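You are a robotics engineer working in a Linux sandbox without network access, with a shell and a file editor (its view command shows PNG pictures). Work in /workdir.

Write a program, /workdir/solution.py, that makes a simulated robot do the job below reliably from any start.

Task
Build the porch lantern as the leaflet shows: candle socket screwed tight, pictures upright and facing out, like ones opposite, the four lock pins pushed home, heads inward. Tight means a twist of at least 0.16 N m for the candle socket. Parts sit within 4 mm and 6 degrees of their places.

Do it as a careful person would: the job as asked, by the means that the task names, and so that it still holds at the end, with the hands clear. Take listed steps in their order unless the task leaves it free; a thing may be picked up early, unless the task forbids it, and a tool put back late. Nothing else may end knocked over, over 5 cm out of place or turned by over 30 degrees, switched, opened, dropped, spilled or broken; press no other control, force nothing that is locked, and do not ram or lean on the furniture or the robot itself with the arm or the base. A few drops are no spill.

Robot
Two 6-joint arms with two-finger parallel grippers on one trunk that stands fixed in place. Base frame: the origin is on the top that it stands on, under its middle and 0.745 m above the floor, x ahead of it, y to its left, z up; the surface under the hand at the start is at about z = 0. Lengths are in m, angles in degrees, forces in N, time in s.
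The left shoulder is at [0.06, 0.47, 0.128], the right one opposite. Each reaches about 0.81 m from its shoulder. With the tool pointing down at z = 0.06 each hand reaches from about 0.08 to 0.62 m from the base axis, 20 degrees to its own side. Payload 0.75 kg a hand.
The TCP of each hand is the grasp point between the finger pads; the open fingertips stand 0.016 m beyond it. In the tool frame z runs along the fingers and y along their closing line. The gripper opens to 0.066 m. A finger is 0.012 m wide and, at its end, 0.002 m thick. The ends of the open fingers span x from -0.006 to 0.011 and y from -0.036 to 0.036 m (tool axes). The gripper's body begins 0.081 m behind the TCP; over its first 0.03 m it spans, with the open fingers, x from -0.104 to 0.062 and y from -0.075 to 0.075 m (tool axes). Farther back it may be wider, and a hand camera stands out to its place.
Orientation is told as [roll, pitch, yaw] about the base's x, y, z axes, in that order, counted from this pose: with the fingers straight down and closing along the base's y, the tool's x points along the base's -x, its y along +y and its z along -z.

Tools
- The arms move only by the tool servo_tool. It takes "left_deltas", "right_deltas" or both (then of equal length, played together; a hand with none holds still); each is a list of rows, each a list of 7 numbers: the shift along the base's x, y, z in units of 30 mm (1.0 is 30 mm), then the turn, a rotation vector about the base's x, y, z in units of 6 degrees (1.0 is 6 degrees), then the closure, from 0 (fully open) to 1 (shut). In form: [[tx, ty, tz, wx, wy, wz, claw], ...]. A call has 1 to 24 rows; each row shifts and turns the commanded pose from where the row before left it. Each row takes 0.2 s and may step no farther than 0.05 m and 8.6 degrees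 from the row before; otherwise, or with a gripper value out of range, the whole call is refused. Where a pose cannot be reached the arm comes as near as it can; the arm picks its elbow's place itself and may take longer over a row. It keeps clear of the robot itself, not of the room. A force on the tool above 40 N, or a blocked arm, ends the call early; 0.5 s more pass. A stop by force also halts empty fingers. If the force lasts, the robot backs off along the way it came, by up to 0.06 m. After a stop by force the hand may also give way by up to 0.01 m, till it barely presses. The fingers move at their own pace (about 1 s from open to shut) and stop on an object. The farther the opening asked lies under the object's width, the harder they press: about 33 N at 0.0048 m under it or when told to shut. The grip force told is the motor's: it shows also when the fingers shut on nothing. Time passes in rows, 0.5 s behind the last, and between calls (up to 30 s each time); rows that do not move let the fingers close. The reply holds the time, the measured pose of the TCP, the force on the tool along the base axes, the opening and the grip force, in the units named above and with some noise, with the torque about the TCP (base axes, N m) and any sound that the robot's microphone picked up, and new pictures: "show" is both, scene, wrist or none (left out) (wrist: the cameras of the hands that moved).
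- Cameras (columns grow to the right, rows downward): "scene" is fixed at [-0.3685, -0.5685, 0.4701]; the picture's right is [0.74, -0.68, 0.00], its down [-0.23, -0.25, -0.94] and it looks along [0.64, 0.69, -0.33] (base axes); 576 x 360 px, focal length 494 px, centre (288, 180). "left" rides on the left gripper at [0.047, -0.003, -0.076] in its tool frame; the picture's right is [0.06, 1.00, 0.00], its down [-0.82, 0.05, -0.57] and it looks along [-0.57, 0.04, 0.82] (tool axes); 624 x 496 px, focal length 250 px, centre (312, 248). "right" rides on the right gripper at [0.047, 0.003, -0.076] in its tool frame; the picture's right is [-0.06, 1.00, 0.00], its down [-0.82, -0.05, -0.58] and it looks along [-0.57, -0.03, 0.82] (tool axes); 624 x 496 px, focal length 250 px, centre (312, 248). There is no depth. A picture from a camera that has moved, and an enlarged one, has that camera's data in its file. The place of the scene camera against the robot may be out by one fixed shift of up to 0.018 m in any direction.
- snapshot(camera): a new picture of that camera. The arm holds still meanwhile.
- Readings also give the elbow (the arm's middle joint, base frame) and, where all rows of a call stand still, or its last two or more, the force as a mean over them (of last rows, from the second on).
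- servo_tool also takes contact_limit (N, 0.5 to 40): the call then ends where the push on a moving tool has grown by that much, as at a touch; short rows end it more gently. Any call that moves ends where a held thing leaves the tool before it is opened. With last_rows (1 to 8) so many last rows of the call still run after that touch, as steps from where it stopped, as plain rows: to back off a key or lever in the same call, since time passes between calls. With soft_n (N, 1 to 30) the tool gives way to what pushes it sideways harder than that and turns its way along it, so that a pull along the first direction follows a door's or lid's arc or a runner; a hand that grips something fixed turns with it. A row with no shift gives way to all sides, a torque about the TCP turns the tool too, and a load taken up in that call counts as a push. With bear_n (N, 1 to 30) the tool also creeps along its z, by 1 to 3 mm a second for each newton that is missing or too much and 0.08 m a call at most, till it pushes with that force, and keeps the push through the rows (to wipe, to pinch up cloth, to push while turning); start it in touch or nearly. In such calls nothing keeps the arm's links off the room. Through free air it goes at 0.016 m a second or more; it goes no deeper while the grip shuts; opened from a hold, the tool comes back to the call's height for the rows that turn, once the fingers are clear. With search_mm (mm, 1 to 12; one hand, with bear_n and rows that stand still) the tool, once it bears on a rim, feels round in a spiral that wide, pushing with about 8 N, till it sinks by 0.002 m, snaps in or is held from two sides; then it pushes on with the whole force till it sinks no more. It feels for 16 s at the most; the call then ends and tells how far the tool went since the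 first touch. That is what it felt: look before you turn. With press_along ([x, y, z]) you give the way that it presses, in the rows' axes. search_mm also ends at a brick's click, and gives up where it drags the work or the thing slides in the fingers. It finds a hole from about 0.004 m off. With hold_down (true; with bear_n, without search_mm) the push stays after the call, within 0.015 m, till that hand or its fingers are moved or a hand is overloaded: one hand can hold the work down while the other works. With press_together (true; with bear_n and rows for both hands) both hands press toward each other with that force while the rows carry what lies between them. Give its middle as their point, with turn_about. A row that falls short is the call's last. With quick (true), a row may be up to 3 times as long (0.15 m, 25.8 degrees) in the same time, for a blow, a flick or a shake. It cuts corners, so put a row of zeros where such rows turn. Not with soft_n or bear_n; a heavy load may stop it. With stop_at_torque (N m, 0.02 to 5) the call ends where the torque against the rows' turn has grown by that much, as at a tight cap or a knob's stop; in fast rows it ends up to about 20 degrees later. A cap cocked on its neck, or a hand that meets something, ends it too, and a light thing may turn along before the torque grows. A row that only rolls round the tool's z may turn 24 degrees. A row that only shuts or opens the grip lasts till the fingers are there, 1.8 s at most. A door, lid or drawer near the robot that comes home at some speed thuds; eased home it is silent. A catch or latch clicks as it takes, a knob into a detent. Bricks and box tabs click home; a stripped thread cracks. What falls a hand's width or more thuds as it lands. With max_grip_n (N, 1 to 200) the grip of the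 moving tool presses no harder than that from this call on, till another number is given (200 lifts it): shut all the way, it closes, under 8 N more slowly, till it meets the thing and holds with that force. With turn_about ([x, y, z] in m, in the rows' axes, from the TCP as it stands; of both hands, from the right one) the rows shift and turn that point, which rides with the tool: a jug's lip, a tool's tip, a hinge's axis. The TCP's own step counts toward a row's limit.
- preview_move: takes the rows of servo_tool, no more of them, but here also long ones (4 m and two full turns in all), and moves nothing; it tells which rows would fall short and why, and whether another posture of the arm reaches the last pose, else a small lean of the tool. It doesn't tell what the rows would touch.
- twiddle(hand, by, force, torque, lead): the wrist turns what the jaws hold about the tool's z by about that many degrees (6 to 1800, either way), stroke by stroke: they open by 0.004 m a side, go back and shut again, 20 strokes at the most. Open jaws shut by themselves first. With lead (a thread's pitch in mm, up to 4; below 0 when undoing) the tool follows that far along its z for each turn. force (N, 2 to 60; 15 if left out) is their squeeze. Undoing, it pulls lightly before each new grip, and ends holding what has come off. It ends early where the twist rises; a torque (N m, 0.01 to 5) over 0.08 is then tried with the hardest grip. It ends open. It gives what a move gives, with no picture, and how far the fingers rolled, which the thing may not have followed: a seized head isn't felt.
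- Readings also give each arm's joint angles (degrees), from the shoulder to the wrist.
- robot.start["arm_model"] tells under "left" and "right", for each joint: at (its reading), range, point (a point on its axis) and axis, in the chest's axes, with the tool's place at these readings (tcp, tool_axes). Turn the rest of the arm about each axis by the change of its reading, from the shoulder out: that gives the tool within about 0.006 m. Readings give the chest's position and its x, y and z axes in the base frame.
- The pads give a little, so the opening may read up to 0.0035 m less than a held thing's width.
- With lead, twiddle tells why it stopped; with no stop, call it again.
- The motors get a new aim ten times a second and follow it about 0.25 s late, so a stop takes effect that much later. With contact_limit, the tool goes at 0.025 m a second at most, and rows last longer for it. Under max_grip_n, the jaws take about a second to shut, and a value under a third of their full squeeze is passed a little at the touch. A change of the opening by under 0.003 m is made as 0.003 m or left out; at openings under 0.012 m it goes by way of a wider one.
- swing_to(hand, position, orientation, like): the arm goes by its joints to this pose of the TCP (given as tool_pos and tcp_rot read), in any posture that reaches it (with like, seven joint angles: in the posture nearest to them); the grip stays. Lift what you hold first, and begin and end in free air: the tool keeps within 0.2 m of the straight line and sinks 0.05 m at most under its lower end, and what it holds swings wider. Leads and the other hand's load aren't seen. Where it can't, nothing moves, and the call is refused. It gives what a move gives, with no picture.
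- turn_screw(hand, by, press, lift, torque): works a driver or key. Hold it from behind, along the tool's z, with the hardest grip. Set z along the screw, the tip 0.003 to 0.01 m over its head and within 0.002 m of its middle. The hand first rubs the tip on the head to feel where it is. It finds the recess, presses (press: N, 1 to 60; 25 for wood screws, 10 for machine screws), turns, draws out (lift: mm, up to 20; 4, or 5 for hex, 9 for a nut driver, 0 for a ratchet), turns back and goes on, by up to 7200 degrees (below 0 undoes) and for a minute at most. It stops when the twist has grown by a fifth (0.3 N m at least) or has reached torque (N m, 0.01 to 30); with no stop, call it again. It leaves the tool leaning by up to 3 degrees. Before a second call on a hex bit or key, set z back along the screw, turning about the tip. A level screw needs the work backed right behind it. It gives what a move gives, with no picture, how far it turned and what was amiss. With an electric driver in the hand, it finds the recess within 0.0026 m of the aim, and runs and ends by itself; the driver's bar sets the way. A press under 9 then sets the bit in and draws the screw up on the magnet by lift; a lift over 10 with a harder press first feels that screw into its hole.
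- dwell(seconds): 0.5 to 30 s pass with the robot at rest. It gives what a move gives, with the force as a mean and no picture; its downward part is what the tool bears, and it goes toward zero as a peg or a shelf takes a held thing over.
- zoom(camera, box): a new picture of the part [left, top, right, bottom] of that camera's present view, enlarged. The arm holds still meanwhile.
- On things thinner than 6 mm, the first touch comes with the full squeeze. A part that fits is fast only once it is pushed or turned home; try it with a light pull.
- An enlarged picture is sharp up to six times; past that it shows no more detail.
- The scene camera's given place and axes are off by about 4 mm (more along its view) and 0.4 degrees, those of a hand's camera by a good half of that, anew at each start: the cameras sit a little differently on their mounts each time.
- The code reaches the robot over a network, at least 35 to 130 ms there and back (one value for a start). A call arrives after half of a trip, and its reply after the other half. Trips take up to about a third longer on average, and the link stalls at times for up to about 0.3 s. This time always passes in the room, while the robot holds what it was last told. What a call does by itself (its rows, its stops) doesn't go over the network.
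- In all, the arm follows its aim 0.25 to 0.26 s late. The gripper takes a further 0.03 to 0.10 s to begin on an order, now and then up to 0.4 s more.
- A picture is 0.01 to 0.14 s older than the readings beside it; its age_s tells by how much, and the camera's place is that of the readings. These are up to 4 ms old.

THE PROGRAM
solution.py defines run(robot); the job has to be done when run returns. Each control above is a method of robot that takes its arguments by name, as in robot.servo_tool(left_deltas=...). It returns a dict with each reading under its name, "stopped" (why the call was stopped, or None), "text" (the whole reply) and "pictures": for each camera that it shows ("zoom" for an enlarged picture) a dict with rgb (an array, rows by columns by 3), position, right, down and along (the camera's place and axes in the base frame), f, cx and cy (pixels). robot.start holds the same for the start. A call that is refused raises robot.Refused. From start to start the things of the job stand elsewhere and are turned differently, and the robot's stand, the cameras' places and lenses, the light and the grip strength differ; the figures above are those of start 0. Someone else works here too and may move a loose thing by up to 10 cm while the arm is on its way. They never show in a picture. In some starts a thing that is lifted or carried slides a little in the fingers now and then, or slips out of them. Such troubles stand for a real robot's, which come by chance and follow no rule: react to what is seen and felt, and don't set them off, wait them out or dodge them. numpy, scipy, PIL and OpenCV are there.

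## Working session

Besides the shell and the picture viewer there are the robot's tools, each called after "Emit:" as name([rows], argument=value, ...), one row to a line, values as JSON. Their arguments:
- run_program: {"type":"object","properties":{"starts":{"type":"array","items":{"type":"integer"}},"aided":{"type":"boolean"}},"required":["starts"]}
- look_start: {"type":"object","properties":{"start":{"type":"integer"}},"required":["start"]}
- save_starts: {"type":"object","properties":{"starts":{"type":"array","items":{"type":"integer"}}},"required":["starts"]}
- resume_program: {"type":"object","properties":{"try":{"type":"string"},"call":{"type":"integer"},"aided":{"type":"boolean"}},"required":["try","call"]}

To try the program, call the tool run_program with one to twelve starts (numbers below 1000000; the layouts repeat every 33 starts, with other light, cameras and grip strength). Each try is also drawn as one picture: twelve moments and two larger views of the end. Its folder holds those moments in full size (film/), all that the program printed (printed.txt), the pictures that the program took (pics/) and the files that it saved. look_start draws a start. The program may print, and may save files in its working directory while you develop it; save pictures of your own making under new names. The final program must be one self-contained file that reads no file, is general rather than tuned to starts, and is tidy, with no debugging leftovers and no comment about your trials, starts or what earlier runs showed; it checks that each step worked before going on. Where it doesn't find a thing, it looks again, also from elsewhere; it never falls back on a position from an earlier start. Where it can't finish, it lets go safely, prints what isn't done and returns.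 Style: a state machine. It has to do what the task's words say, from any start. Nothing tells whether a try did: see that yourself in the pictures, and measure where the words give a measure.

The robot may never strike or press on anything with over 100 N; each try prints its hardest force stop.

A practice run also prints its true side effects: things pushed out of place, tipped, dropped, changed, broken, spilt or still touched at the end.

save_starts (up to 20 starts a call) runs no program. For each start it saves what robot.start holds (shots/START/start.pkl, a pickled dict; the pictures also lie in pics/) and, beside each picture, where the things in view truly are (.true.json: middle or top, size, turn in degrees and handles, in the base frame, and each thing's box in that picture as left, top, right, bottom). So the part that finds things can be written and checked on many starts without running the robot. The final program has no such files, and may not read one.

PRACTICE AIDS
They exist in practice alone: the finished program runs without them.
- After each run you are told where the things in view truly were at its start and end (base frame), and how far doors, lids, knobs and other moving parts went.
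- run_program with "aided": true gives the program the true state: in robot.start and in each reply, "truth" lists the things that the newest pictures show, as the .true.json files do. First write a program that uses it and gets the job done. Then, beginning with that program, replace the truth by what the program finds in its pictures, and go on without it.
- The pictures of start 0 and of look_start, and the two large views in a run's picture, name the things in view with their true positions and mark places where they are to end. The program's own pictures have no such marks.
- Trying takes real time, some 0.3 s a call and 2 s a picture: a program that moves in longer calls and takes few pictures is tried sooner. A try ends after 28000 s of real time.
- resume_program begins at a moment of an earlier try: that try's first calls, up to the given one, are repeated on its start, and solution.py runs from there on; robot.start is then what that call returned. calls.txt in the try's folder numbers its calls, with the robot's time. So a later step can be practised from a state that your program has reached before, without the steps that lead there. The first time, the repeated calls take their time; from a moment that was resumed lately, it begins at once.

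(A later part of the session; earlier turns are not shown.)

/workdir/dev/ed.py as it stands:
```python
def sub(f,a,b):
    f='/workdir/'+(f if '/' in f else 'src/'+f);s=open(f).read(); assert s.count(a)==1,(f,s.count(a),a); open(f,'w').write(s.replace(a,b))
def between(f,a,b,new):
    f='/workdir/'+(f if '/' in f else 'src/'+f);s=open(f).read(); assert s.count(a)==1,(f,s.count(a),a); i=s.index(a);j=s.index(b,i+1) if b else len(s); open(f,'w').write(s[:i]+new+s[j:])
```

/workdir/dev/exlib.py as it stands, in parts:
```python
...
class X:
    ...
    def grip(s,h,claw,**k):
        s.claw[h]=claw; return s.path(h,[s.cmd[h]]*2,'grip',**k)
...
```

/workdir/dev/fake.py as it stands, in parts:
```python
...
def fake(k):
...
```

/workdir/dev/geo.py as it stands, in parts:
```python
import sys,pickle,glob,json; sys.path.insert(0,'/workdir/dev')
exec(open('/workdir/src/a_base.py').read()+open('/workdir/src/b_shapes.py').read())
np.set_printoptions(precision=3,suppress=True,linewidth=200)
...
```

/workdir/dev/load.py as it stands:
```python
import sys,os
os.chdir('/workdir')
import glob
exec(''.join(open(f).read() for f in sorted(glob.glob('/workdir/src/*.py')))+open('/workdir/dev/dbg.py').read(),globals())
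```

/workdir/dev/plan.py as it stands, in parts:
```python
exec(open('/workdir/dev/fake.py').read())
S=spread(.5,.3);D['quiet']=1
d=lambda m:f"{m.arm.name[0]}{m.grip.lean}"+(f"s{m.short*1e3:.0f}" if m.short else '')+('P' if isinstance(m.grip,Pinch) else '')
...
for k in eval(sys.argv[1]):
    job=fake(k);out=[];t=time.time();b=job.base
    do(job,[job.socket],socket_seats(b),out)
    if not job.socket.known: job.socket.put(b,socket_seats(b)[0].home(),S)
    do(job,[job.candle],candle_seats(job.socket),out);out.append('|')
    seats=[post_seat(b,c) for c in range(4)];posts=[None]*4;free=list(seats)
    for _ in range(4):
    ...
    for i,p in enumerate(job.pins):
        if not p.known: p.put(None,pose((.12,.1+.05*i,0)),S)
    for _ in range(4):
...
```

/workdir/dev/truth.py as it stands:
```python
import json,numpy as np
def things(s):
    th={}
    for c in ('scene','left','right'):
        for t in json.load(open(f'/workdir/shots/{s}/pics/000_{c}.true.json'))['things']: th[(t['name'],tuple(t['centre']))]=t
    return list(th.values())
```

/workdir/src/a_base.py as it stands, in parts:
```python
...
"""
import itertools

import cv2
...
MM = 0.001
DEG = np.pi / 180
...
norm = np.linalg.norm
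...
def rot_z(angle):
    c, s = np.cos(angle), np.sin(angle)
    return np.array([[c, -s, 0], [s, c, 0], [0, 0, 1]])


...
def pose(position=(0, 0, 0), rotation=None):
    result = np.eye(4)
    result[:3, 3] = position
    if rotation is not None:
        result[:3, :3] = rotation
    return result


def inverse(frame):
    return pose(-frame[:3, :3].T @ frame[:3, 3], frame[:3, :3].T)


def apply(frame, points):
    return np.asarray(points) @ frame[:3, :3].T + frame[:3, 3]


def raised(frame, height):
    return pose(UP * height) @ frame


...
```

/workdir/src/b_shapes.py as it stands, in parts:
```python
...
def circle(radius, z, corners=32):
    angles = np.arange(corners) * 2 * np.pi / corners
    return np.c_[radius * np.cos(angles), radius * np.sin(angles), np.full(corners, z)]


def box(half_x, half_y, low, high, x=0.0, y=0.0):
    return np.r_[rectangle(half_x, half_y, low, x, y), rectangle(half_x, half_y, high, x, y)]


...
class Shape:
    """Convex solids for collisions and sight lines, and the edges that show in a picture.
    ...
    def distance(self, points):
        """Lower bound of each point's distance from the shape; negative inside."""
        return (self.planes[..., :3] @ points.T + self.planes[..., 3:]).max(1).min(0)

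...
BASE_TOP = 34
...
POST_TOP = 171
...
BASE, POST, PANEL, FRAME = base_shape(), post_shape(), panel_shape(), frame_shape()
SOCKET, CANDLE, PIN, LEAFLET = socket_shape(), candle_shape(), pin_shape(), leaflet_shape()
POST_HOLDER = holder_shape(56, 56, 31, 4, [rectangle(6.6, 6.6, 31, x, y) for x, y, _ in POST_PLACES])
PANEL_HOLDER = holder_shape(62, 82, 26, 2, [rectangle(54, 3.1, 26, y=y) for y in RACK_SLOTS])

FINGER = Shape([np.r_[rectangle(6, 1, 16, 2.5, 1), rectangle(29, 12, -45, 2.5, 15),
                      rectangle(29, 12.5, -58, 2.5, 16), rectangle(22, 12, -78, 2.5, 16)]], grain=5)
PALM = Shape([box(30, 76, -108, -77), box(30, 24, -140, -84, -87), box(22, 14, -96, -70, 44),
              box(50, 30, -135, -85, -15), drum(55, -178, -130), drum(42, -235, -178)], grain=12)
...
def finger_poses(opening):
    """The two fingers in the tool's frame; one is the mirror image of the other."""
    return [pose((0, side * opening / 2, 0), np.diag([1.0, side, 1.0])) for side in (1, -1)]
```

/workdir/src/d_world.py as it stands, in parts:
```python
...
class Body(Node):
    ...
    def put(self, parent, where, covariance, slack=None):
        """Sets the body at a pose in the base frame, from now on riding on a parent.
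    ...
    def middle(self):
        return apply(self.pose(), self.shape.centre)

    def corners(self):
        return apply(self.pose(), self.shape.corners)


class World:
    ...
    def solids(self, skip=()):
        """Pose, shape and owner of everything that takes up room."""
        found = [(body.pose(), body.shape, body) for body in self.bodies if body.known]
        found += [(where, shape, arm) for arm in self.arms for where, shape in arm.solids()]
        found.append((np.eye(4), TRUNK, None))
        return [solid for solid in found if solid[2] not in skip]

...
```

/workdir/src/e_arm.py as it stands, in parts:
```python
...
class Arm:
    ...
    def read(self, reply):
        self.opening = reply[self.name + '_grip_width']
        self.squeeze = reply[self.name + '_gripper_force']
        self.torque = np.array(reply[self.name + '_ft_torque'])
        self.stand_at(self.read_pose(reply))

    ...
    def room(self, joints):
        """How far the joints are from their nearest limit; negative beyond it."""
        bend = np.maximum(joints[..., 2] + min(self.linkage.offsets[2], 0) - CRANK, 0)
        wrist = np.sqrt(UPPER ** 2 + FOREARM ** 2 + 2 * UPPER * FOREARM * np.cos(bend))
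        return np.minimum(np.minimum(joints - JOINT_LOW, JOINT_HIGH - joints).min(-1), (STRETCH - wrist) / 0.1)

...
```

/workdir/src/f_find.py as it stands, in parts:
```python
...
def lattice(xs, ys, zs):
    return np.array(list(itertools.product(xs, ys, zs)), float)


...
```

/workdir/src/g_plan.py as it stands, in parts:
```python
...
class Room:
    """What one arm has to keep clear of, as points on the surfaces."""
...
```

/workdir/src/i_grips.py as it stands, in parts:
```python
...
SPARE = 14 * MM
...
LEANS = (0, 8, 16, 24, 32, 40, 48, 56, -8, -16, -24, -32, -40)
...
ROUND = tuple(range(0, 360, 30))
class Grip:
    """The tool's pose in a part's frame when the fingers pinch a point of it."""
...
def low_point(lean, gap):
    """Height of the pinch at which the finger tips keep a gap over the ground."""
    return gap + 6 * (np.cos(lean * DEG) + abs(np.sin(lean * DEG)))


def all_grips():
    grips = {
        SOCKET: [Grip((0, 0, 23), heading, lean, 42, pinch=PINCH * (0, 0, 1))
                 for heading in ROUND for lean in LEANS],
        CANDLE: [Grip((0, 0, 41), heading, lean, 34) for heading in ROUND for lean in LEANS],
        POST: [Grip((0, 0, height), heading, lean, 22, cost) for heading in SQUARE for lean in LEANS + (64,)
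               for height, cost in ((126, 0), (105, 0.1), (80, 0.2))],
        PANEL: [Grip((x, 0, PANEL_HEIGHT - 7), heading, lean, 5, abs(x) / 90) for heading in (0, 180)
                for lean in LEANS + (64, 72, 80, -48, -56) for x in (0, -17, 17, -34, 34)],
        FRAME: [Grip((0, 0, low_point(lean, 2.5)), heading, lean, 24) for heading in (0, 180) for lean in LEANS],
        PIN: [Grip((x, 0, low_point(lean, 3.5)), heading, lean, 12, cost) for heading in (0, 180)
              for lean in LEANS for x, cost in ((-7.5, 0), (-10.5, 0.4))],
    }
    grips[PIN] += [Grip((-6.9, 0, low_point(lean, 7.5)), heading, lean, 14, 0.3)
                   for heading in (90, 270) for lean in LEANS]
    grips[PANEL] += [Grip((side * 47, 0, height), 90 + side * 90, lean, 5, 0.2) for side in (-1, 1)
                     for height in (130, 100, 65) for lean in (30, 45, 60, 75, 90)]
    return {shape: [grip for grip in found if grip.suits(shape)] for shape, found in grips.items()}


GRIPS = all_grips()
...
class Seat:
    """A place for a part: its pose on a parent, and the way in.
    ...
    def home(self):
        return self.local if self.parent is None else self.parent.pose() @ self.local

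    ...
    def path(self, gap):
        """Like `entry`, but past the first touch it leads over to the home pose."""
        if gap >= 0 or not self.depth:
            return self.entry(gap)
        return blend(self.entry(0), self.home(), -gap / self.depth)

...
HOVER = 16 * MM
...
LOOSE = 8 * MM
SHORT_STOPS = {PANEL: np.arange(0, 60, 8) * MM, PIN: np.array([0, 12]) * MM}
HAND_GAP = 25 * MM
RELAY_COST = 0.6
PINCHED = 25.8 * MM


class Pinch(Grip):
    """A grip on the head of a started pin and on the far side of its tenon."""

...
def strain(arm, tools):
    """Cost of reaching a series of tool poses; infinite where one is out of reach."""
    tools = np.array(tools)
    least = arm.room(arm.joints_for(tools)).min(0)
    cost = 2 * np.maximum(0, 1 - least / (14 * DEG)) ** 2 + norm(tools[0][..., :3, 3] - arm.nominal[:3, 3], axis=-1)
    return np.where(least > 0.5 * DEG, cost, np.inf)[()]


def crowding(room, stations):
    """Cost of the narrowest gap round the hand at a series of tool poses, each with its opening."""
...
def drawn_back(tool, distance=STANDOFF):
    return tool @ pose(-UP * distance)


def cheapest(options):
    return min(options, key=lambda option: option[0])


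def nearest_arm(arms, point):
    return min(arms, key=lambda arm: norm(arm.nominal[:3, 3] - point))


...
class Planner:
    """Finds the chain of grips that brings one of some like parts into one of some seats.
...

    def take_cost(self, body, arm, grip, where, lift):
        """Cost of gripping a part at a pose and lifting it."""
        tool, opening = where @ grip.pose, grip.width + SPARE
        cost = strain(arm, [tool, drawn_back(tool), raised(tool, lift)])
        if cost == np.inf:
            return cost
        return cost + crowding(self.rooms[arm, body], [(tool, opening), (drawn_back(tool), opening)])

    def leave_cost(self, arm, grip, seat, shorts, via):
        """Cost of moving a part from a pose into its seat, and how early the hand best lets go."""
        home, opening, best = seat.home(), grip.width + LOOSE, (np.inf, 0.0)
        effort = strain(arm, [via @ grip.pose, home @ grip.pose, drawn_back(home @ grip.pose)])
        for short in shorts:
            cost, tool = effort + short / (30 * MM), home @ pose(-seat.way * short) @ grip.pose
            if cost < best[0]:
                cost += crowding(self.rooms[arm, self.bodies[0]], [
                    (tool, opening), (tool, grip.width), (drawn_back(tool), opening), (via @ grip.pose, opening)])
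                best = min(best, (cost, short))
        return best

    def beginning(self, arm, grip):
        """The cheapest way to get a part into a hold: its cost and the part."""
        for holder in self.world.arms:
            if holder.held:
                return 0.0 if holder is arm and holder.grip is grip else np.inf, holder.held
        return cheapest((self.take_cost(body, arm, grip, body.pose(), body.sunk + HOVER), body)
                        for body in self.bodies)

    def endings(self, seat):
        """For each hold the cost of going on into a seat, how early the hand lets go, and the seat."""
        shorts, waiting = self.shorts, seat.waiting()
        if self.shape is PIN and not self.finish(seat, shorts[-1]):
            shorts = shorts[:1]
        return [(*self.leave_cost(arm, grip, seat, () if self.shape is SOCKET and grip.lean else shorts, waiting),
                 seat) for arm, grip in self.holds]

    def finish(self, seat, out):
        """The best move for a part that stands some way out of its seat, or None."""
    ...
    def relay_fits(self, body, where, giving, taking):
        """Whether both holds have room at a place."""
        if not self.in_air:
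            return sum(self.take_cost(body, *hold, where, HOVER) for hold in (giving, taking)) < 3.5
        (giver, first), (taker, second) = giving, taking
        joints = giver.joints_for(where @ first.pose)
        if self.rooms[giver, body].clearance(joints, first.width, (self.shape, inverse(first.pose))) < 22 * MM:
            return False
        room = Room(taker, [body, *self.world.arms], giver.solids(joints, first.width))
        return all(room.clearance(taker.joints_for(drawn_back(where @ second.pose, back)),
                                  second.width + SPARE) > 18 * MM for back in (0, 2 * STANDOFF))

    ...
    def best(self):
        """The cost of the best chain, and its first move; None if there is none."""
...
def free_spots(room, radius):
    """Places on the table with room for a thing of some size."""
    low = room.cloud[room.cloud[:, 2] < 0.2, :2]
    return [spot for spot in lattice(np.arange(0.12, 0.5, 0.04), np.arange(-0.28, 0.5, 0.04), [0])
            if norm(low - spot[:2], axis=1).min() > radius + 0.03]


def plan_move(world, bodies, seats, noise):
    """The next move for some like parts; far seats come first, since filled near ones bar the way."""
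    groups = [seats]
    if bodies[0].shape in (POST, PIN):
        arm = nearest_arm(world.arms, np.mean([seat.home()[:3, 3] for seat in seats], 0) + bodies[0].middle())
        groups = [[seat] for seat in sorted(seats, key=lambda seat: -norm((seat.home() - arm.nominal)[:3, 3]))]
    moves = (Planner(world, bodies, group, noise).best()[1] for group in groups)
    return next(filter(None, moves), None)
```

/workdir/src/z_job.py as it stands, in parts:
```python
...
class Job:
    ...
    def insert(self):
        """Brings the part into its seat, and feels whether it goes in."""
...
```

```bash
cd /workdir; cat > /tmp/e.py <<'EOF'
import sys; sys.path.insert(0,'/workdir/dev')
from ed import *
sub('a_base.py','import itertools\n','import contextlib\nimport itertools\n')
sub('b_shapes.py',"PANEL_HOLDER = ","LANTERN = Shape([box(80, 80, 0, BASE_TOP + POST_TOP)], grain=10)\nPANEL_HOLDER = ")
# grips
sub('i_grips.py',"""    grips = {
""","""    grips = {
        BASE: [Grip((0, 0, BASE_TOP + low_point(lean, 1.5)), heading, lean, 8) for heading in ROUND for lean in LEANS],
""")
sub('i_grips.py',"PIN: np.array([0, 12]) * MM}","PIN: np.array([0, 12, 17]) * MM}")
between('i_grips.py','    def take_cost(','    def leave_cost','')
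sub('i_grips.py','def cheapest(options):','''def take_cost(room, grip, where, lift):
    """Cost of gripping a part at a pose and lifting it."""
    tool, opening = where @ grip.pose, grip.width + SPARE
    cost = strain(room.arm, [tool, drawn_back(tool), raised(tool, lift)])
    return cost + crowding(room, [(tool, opening), (drawn_back(tool), opening)]) if cost < np.inf else cost


def cheapest(options):''')
s=open('/workdir/src/i_grips.py').read()
s=s.replace('self.take_cost(body, arm, grip,','take_cost(self.rooms[arm, body], grip,')
s=s.replace('sum(self.take_cost(body, *hold, where, HOVER) for hold in (giving, taking))','sum(take_cost(self.rooms[arm, body], grip, where, HOVER) for arm, grip in (giving, taking))')
open('/workdir/src/i_grips.py','w').write(s)
sub('i_grips.py',"""        if self.shape is PIN and not self.finish(seat, shorts[-1]):""","""        if self.shape is PIN and not (seat.parent and self.finish(seat, shorts[-1])):""")
sub('i_grips.py',"""def plan_move(world,""",'''def plan_drag(world, base, noise):
    """A move that draws a far base nearer by its stud, as far as there is room; None if none is worth it."""
    shoulders = np.array([arm.nominal[:2, 3] for arm in world.arms])
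    clouds = [apply(where, shape.skin) for where, shape, _ in world.solids([base, *world.arms])]

    def gaps(shift):
        back = inverse(pose(shift) @ base.pose())
        return np.array([LANTERN.distance(apply(back, cloud)).min() for cloud in clouds])

    def farness(shift):
        return norm(base.pose()[:2, 3] + shift[:2] - shoulders, axis=1) @ (1, 0.5) + 0.4 * norm(shift)
    if norm(base.pose()[:2, 3] - shoulders[0]) < NEAR_ENOUGH:
        return None
    needed = np.minimum(gaps(np.zeros(3)) - 2 * MM, [max(20 * MM, np.ptp(cloud[:, 2]) / 2.5) for cloud in clouds])
    shifts = [shift for shift in lattice(*[np.arange(-LONGEST_DRAG, LONGEST_DRAG, 0.01)] * 2, [0])
              if 0.02 < norm(shift) < LONGEST_DRAG and farness(shift) < farness(0 * shift) - 0.01]
    for shift in sorted(shifts, key=farness):
        if (gaps(shift) > needed).all() and all(gaps(shift * share).min() > 12 * MM for share in (0.25, 0.5, 0.75)):
            return Planner(world, [base], [Seat(None, pose(shift) @ base.pose())], noise).best()[1]
    return None


def plan_clearing(world, pin, base, used_up, noise):
    """A move that takes a pin from where the built lantern would shut it in; None if it would not."""
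    rooms = [Room(arm, [pin, *used_up, *world.arms], [(base.pose(), LANTERN)], 7 * MM) for arm in world.arms]

    def choices(where):
        return sum(take_cost(room, grip, where, HOVER) < np.inf for room in rooms for grip in GRIPS[PIN])
    if choices(pin.pose()) >= FEWEST_GRIPS:
        return None
    spots = free_spots(Room(world.arms[0], [pin, *world.arms]), 2 * PIN.radius)
    spots.sort(key=lambda spot: abs(norm(spot - nearest_arm(world.arms, pin.middle()).nominal[:3, 3]) - 0.42)
               - min(norm(spot - base.middle()), 0.22))
    places = (pose(spot, rot_z(yaw * DEG)) for spot in spots for yaw in (0, 60, 120, 180, 240, 300))
    roomy = (place for place in places if choices(place) > 2 * FEWEST_GRIPS)
    seats = [Seat(None, place) for place in itertools.islice(roomy, 6)]
    return Planner(world, [pin], seats, noise).best()[1] if seats else None


def plan_move(world,''')
sub('i_grips.py',"PINCHED = 25.8 * MM\n","PINCHED = 25.8 * MM\nNEAR_ENOUGH = 0.535\nLONGEST_DRAG = 0.11\nFEWEST_GRIPS = 8\n")
sub('dev/plan.py',"b=job.base\n","""b=job.base
    m=plan_drag(job.world,b,0)
    if m: out.append('DRAG%s%s'%(d(m),((m.seat.home()-b.pose())[:2,3]*1e3).round()));b.local=m.seat.home()
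""")
sub('dev/plan.py',"    seats=[post_seat","""    for p in job.pins:
        m=p.known and plan_clearing(job.world,p,b,[*job.posts,*job.panels,job.frame],0)
        if m: out.append('CLEAR%s%s'%(d(m),(m.seat.home()[:2,3]*1e3).round()));p.local=m.seat.home()
    seats=[post_seat""")
sub('dev/plan.py',"p.put(None,pose((.12,.1+.05*i,0)),S)","p.put(None,pose((.3,.6,0)),S)")
EOF
python /tmp/e.py; export OMP_NUM_THREADS=1 OPENBLAS_NUM_THREADS=1
(python dev/plan.py "[2,3,12,18,23,9,6,25,27,30,31]" > /tmp/p0.txt 2>&1 &) ; (python dev/plan.py "[29,32,24,21,16,5,22,26,28,7,14]" > /tmp/p1.txt 2>&1 &) ; sleep 90; cat /tmp/p0.txt /tmp/p1.txt
```

```text
2 [434  19] 82 NONE 1.3:r24 | CLEARl0[120.  80.] 1.8:l64 1.2:l32 1.2:l32 1.0:l0 | 4.5:r30>l-40s40 5.9:r0>l75s56 3.1:r48s40 6.2:r0>l75s56 | 1.6:l-32 | 2.5!:r24s17/r16P 2.4!:l32s12/l40P 2.3!:l16s12/l8P NONE 47s
3 [454  60] 50 1.9:l0 1.2:l8 | 1.3:l40 1.2:l32 0.9:l8 1.0:l0 | 4.7:r30>l48s48 5.5:r-16>l45s56 4.3:r56s48 7.3:r0>l75>r56s48 | 1.2:l24 | 2.4!:l32s12/l40 2.3!:l16s12/r32P 2.1!:l8s17/l8P NONE 32s
29 [446  48] 52 3.2:r0Tl0 1.1:l16 | 1.3:l40 1.2:l32 0.9:l8 1.0:l0 | 4.8:r30>l56s48 7.2:r16>l60>r45>l40s32 5.2:r45s56 7.0:r8>l75>r56s48 | 1.3:l24 | 2.4!:l32s12/l40 2.7!:l24s17/r24P 2.1!:l8s17/l8P NONE 48s
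32 [453 101] 46 0.9:l0 1.4:l32 | 1.1:l32 1.2:l32 0.8:l0 0.9:l0 | 3.5:l40s32 7.9:r24>l90>r45>l40s32 4.6:r64s56 8.0:r8>l75>r56s56 | 1.2:l16 | 3.6:l16Tl24s17/l24P 2.5:l32s12/l24 2.3:l8s12/l16P 2.3:l16s17/l0P 40s
```

```bash
cd /workdir; cat > dev/top.py <<'EOF'
def top(job,label,S=380):
    im=np.full((S,int(S*1.45),3),255,np.uint8);k=S/.8
    P=lambda p:np.c_[(.72-p[:,1])*k,(.72-p[:,0])*k].astype(np.int32)
    for b in job.world.bodies:
        if b.known:
            c={'base':(0,0,0),'pin':(0,0,255),'socket':(0,160,200),'candle':(200,0,200),'frame':(120,120,120)}.get(b.name,(200,100,0))
            cv2.polylines(im,[cv2.convexHull(P(b.corners()))],True,c,1)
    for a in job.world.arms:
        for r in(.075,.5,.58): cv2.circle(im,tuple(int(v) for v in P(a.nominal[None,:3,3])[0]),int(r*k),(200,230,200))
    cv2.putText(im,label,(5,20),0,.6,(0,0,0));return im
EOF
cat > /tmp/t.py <<'EOF'
exec(open('/workdir/dev/fake.py').read());exec(open('/workdir/dev/top.py').read())
ims=[top(fake(k),str(k)) for k in (2,3,12,18,29,32,21,16,5)]
cv2.imwrite('dev/a.png',np.vstack([np.hstack(ims[i:i+3]) for i in(0,3,6)]))
EOF
python /tmp/t.py
```

```text
(no output)
```

View /workdir/dev/a.png

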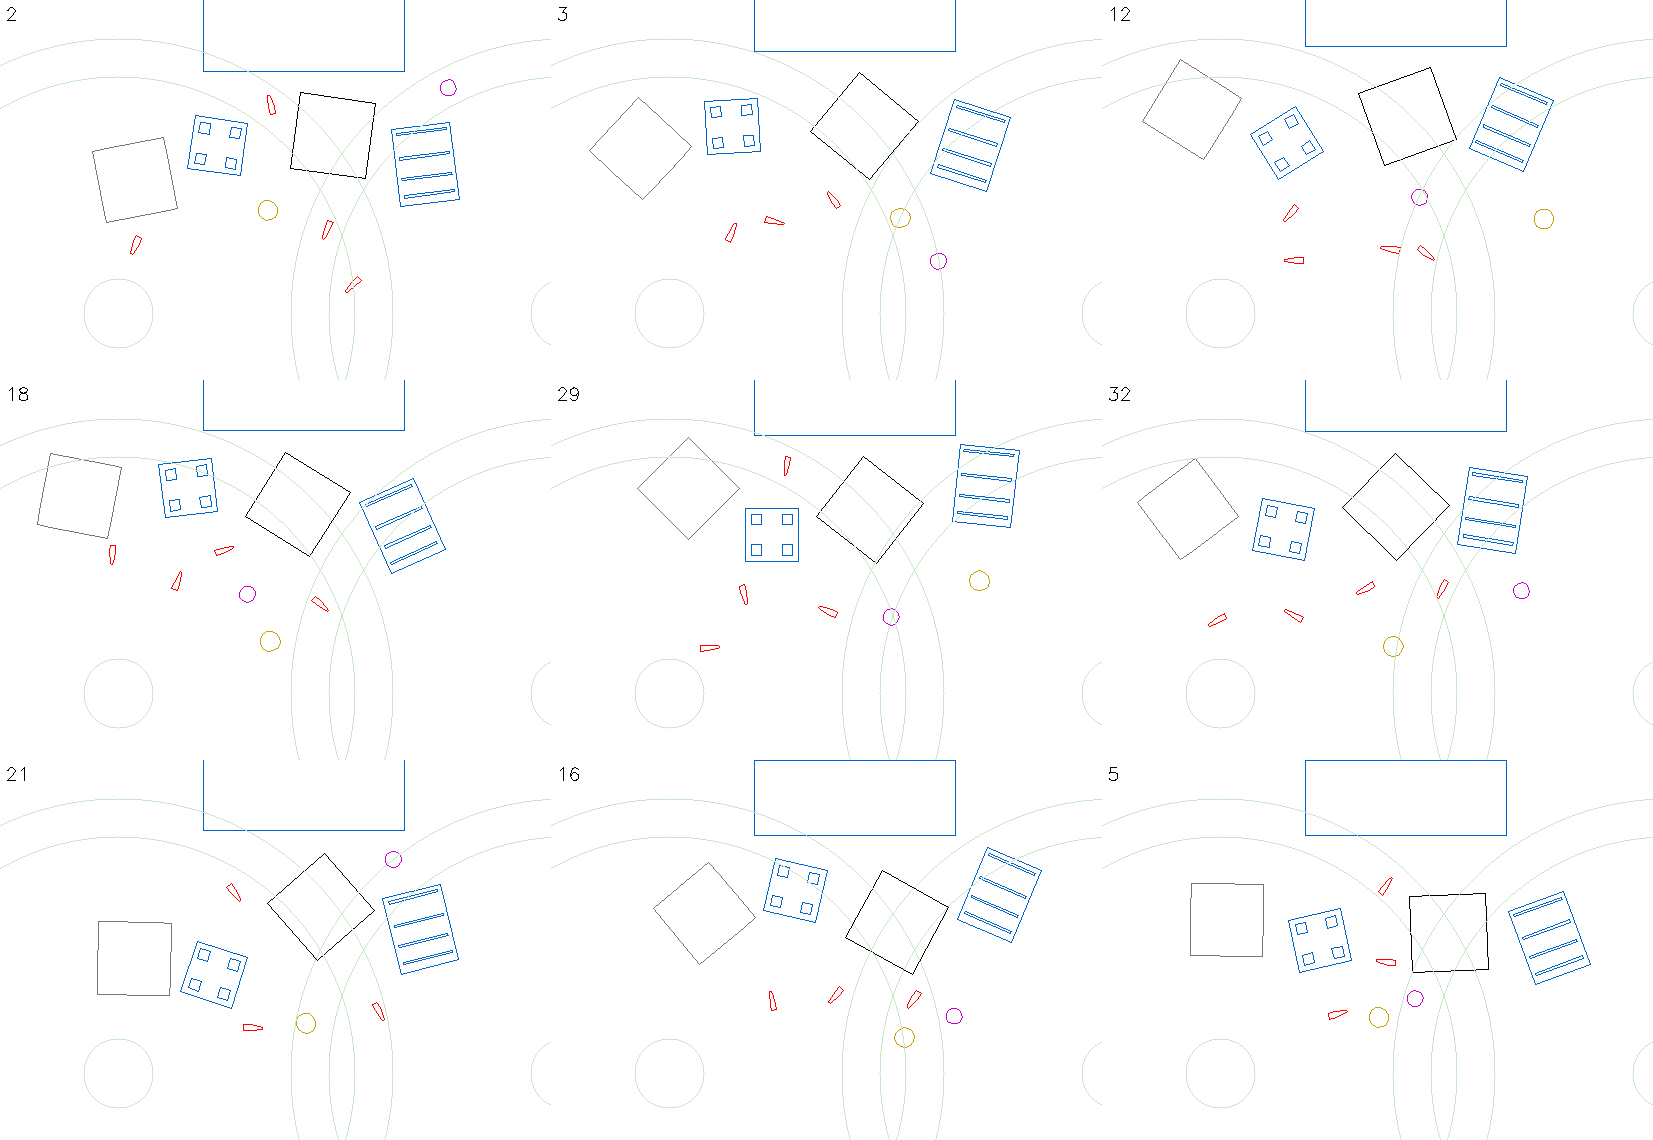

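```bash
cd /workdir; pkill -f dev/plan.py; cat > /tmp/t.py <<'EOF'
exec(open('/workdir/dev/fake.py').read())
print(len(GRIPS[BASE]))
for k in (2,3,12,18,29,32,21,16,5):
    job=fake(k);t=time.time();m=plan_drag(job.world,job.base,0);print(k,m and ((m.seat.home()-job.base.pose())[:2,3]*1e3).round(),time.time()-t)
g=Grip((0,0,BASE_TOP+low_point(0,1.5)),0,0,8);pts=apply(inverse(g.pose),BASE.skin)
print([FINGER.distance(apply(inverse(f),pts)).min() for f in finger_poses(.016)], BASE.corners.max(0),PALM.distance(pts).min())
EOF
python /tmp/t.py
```

```text
148
2 None 0.050299882888793945
3 None 0.06249809265136719
[0 p0] PLAN 1.1 base left grip63 lean8 [-1.  1. 53.] -> [425. 107.   0.] short0 1s
12 [-50.  30.] 1.1879572868347168
18 None 0.06705927848815918
29 None 0.06792426109313965
32 None 0.05557727813720703
[0 p0] PLAN 1.1 base left grip99 lean0 [-1. -2. 52.] -> [391.  74.   0.] short0 1s
21 [-20.  30.] 1.060856819152832
16 None 0.03619265556335449
5 None 0.03164410591125488
[np.float64(0.0024194298999999954), np.float64(0.0036661504033333454)] [0.08 0.08 0.04] 0.07950000000000002
```

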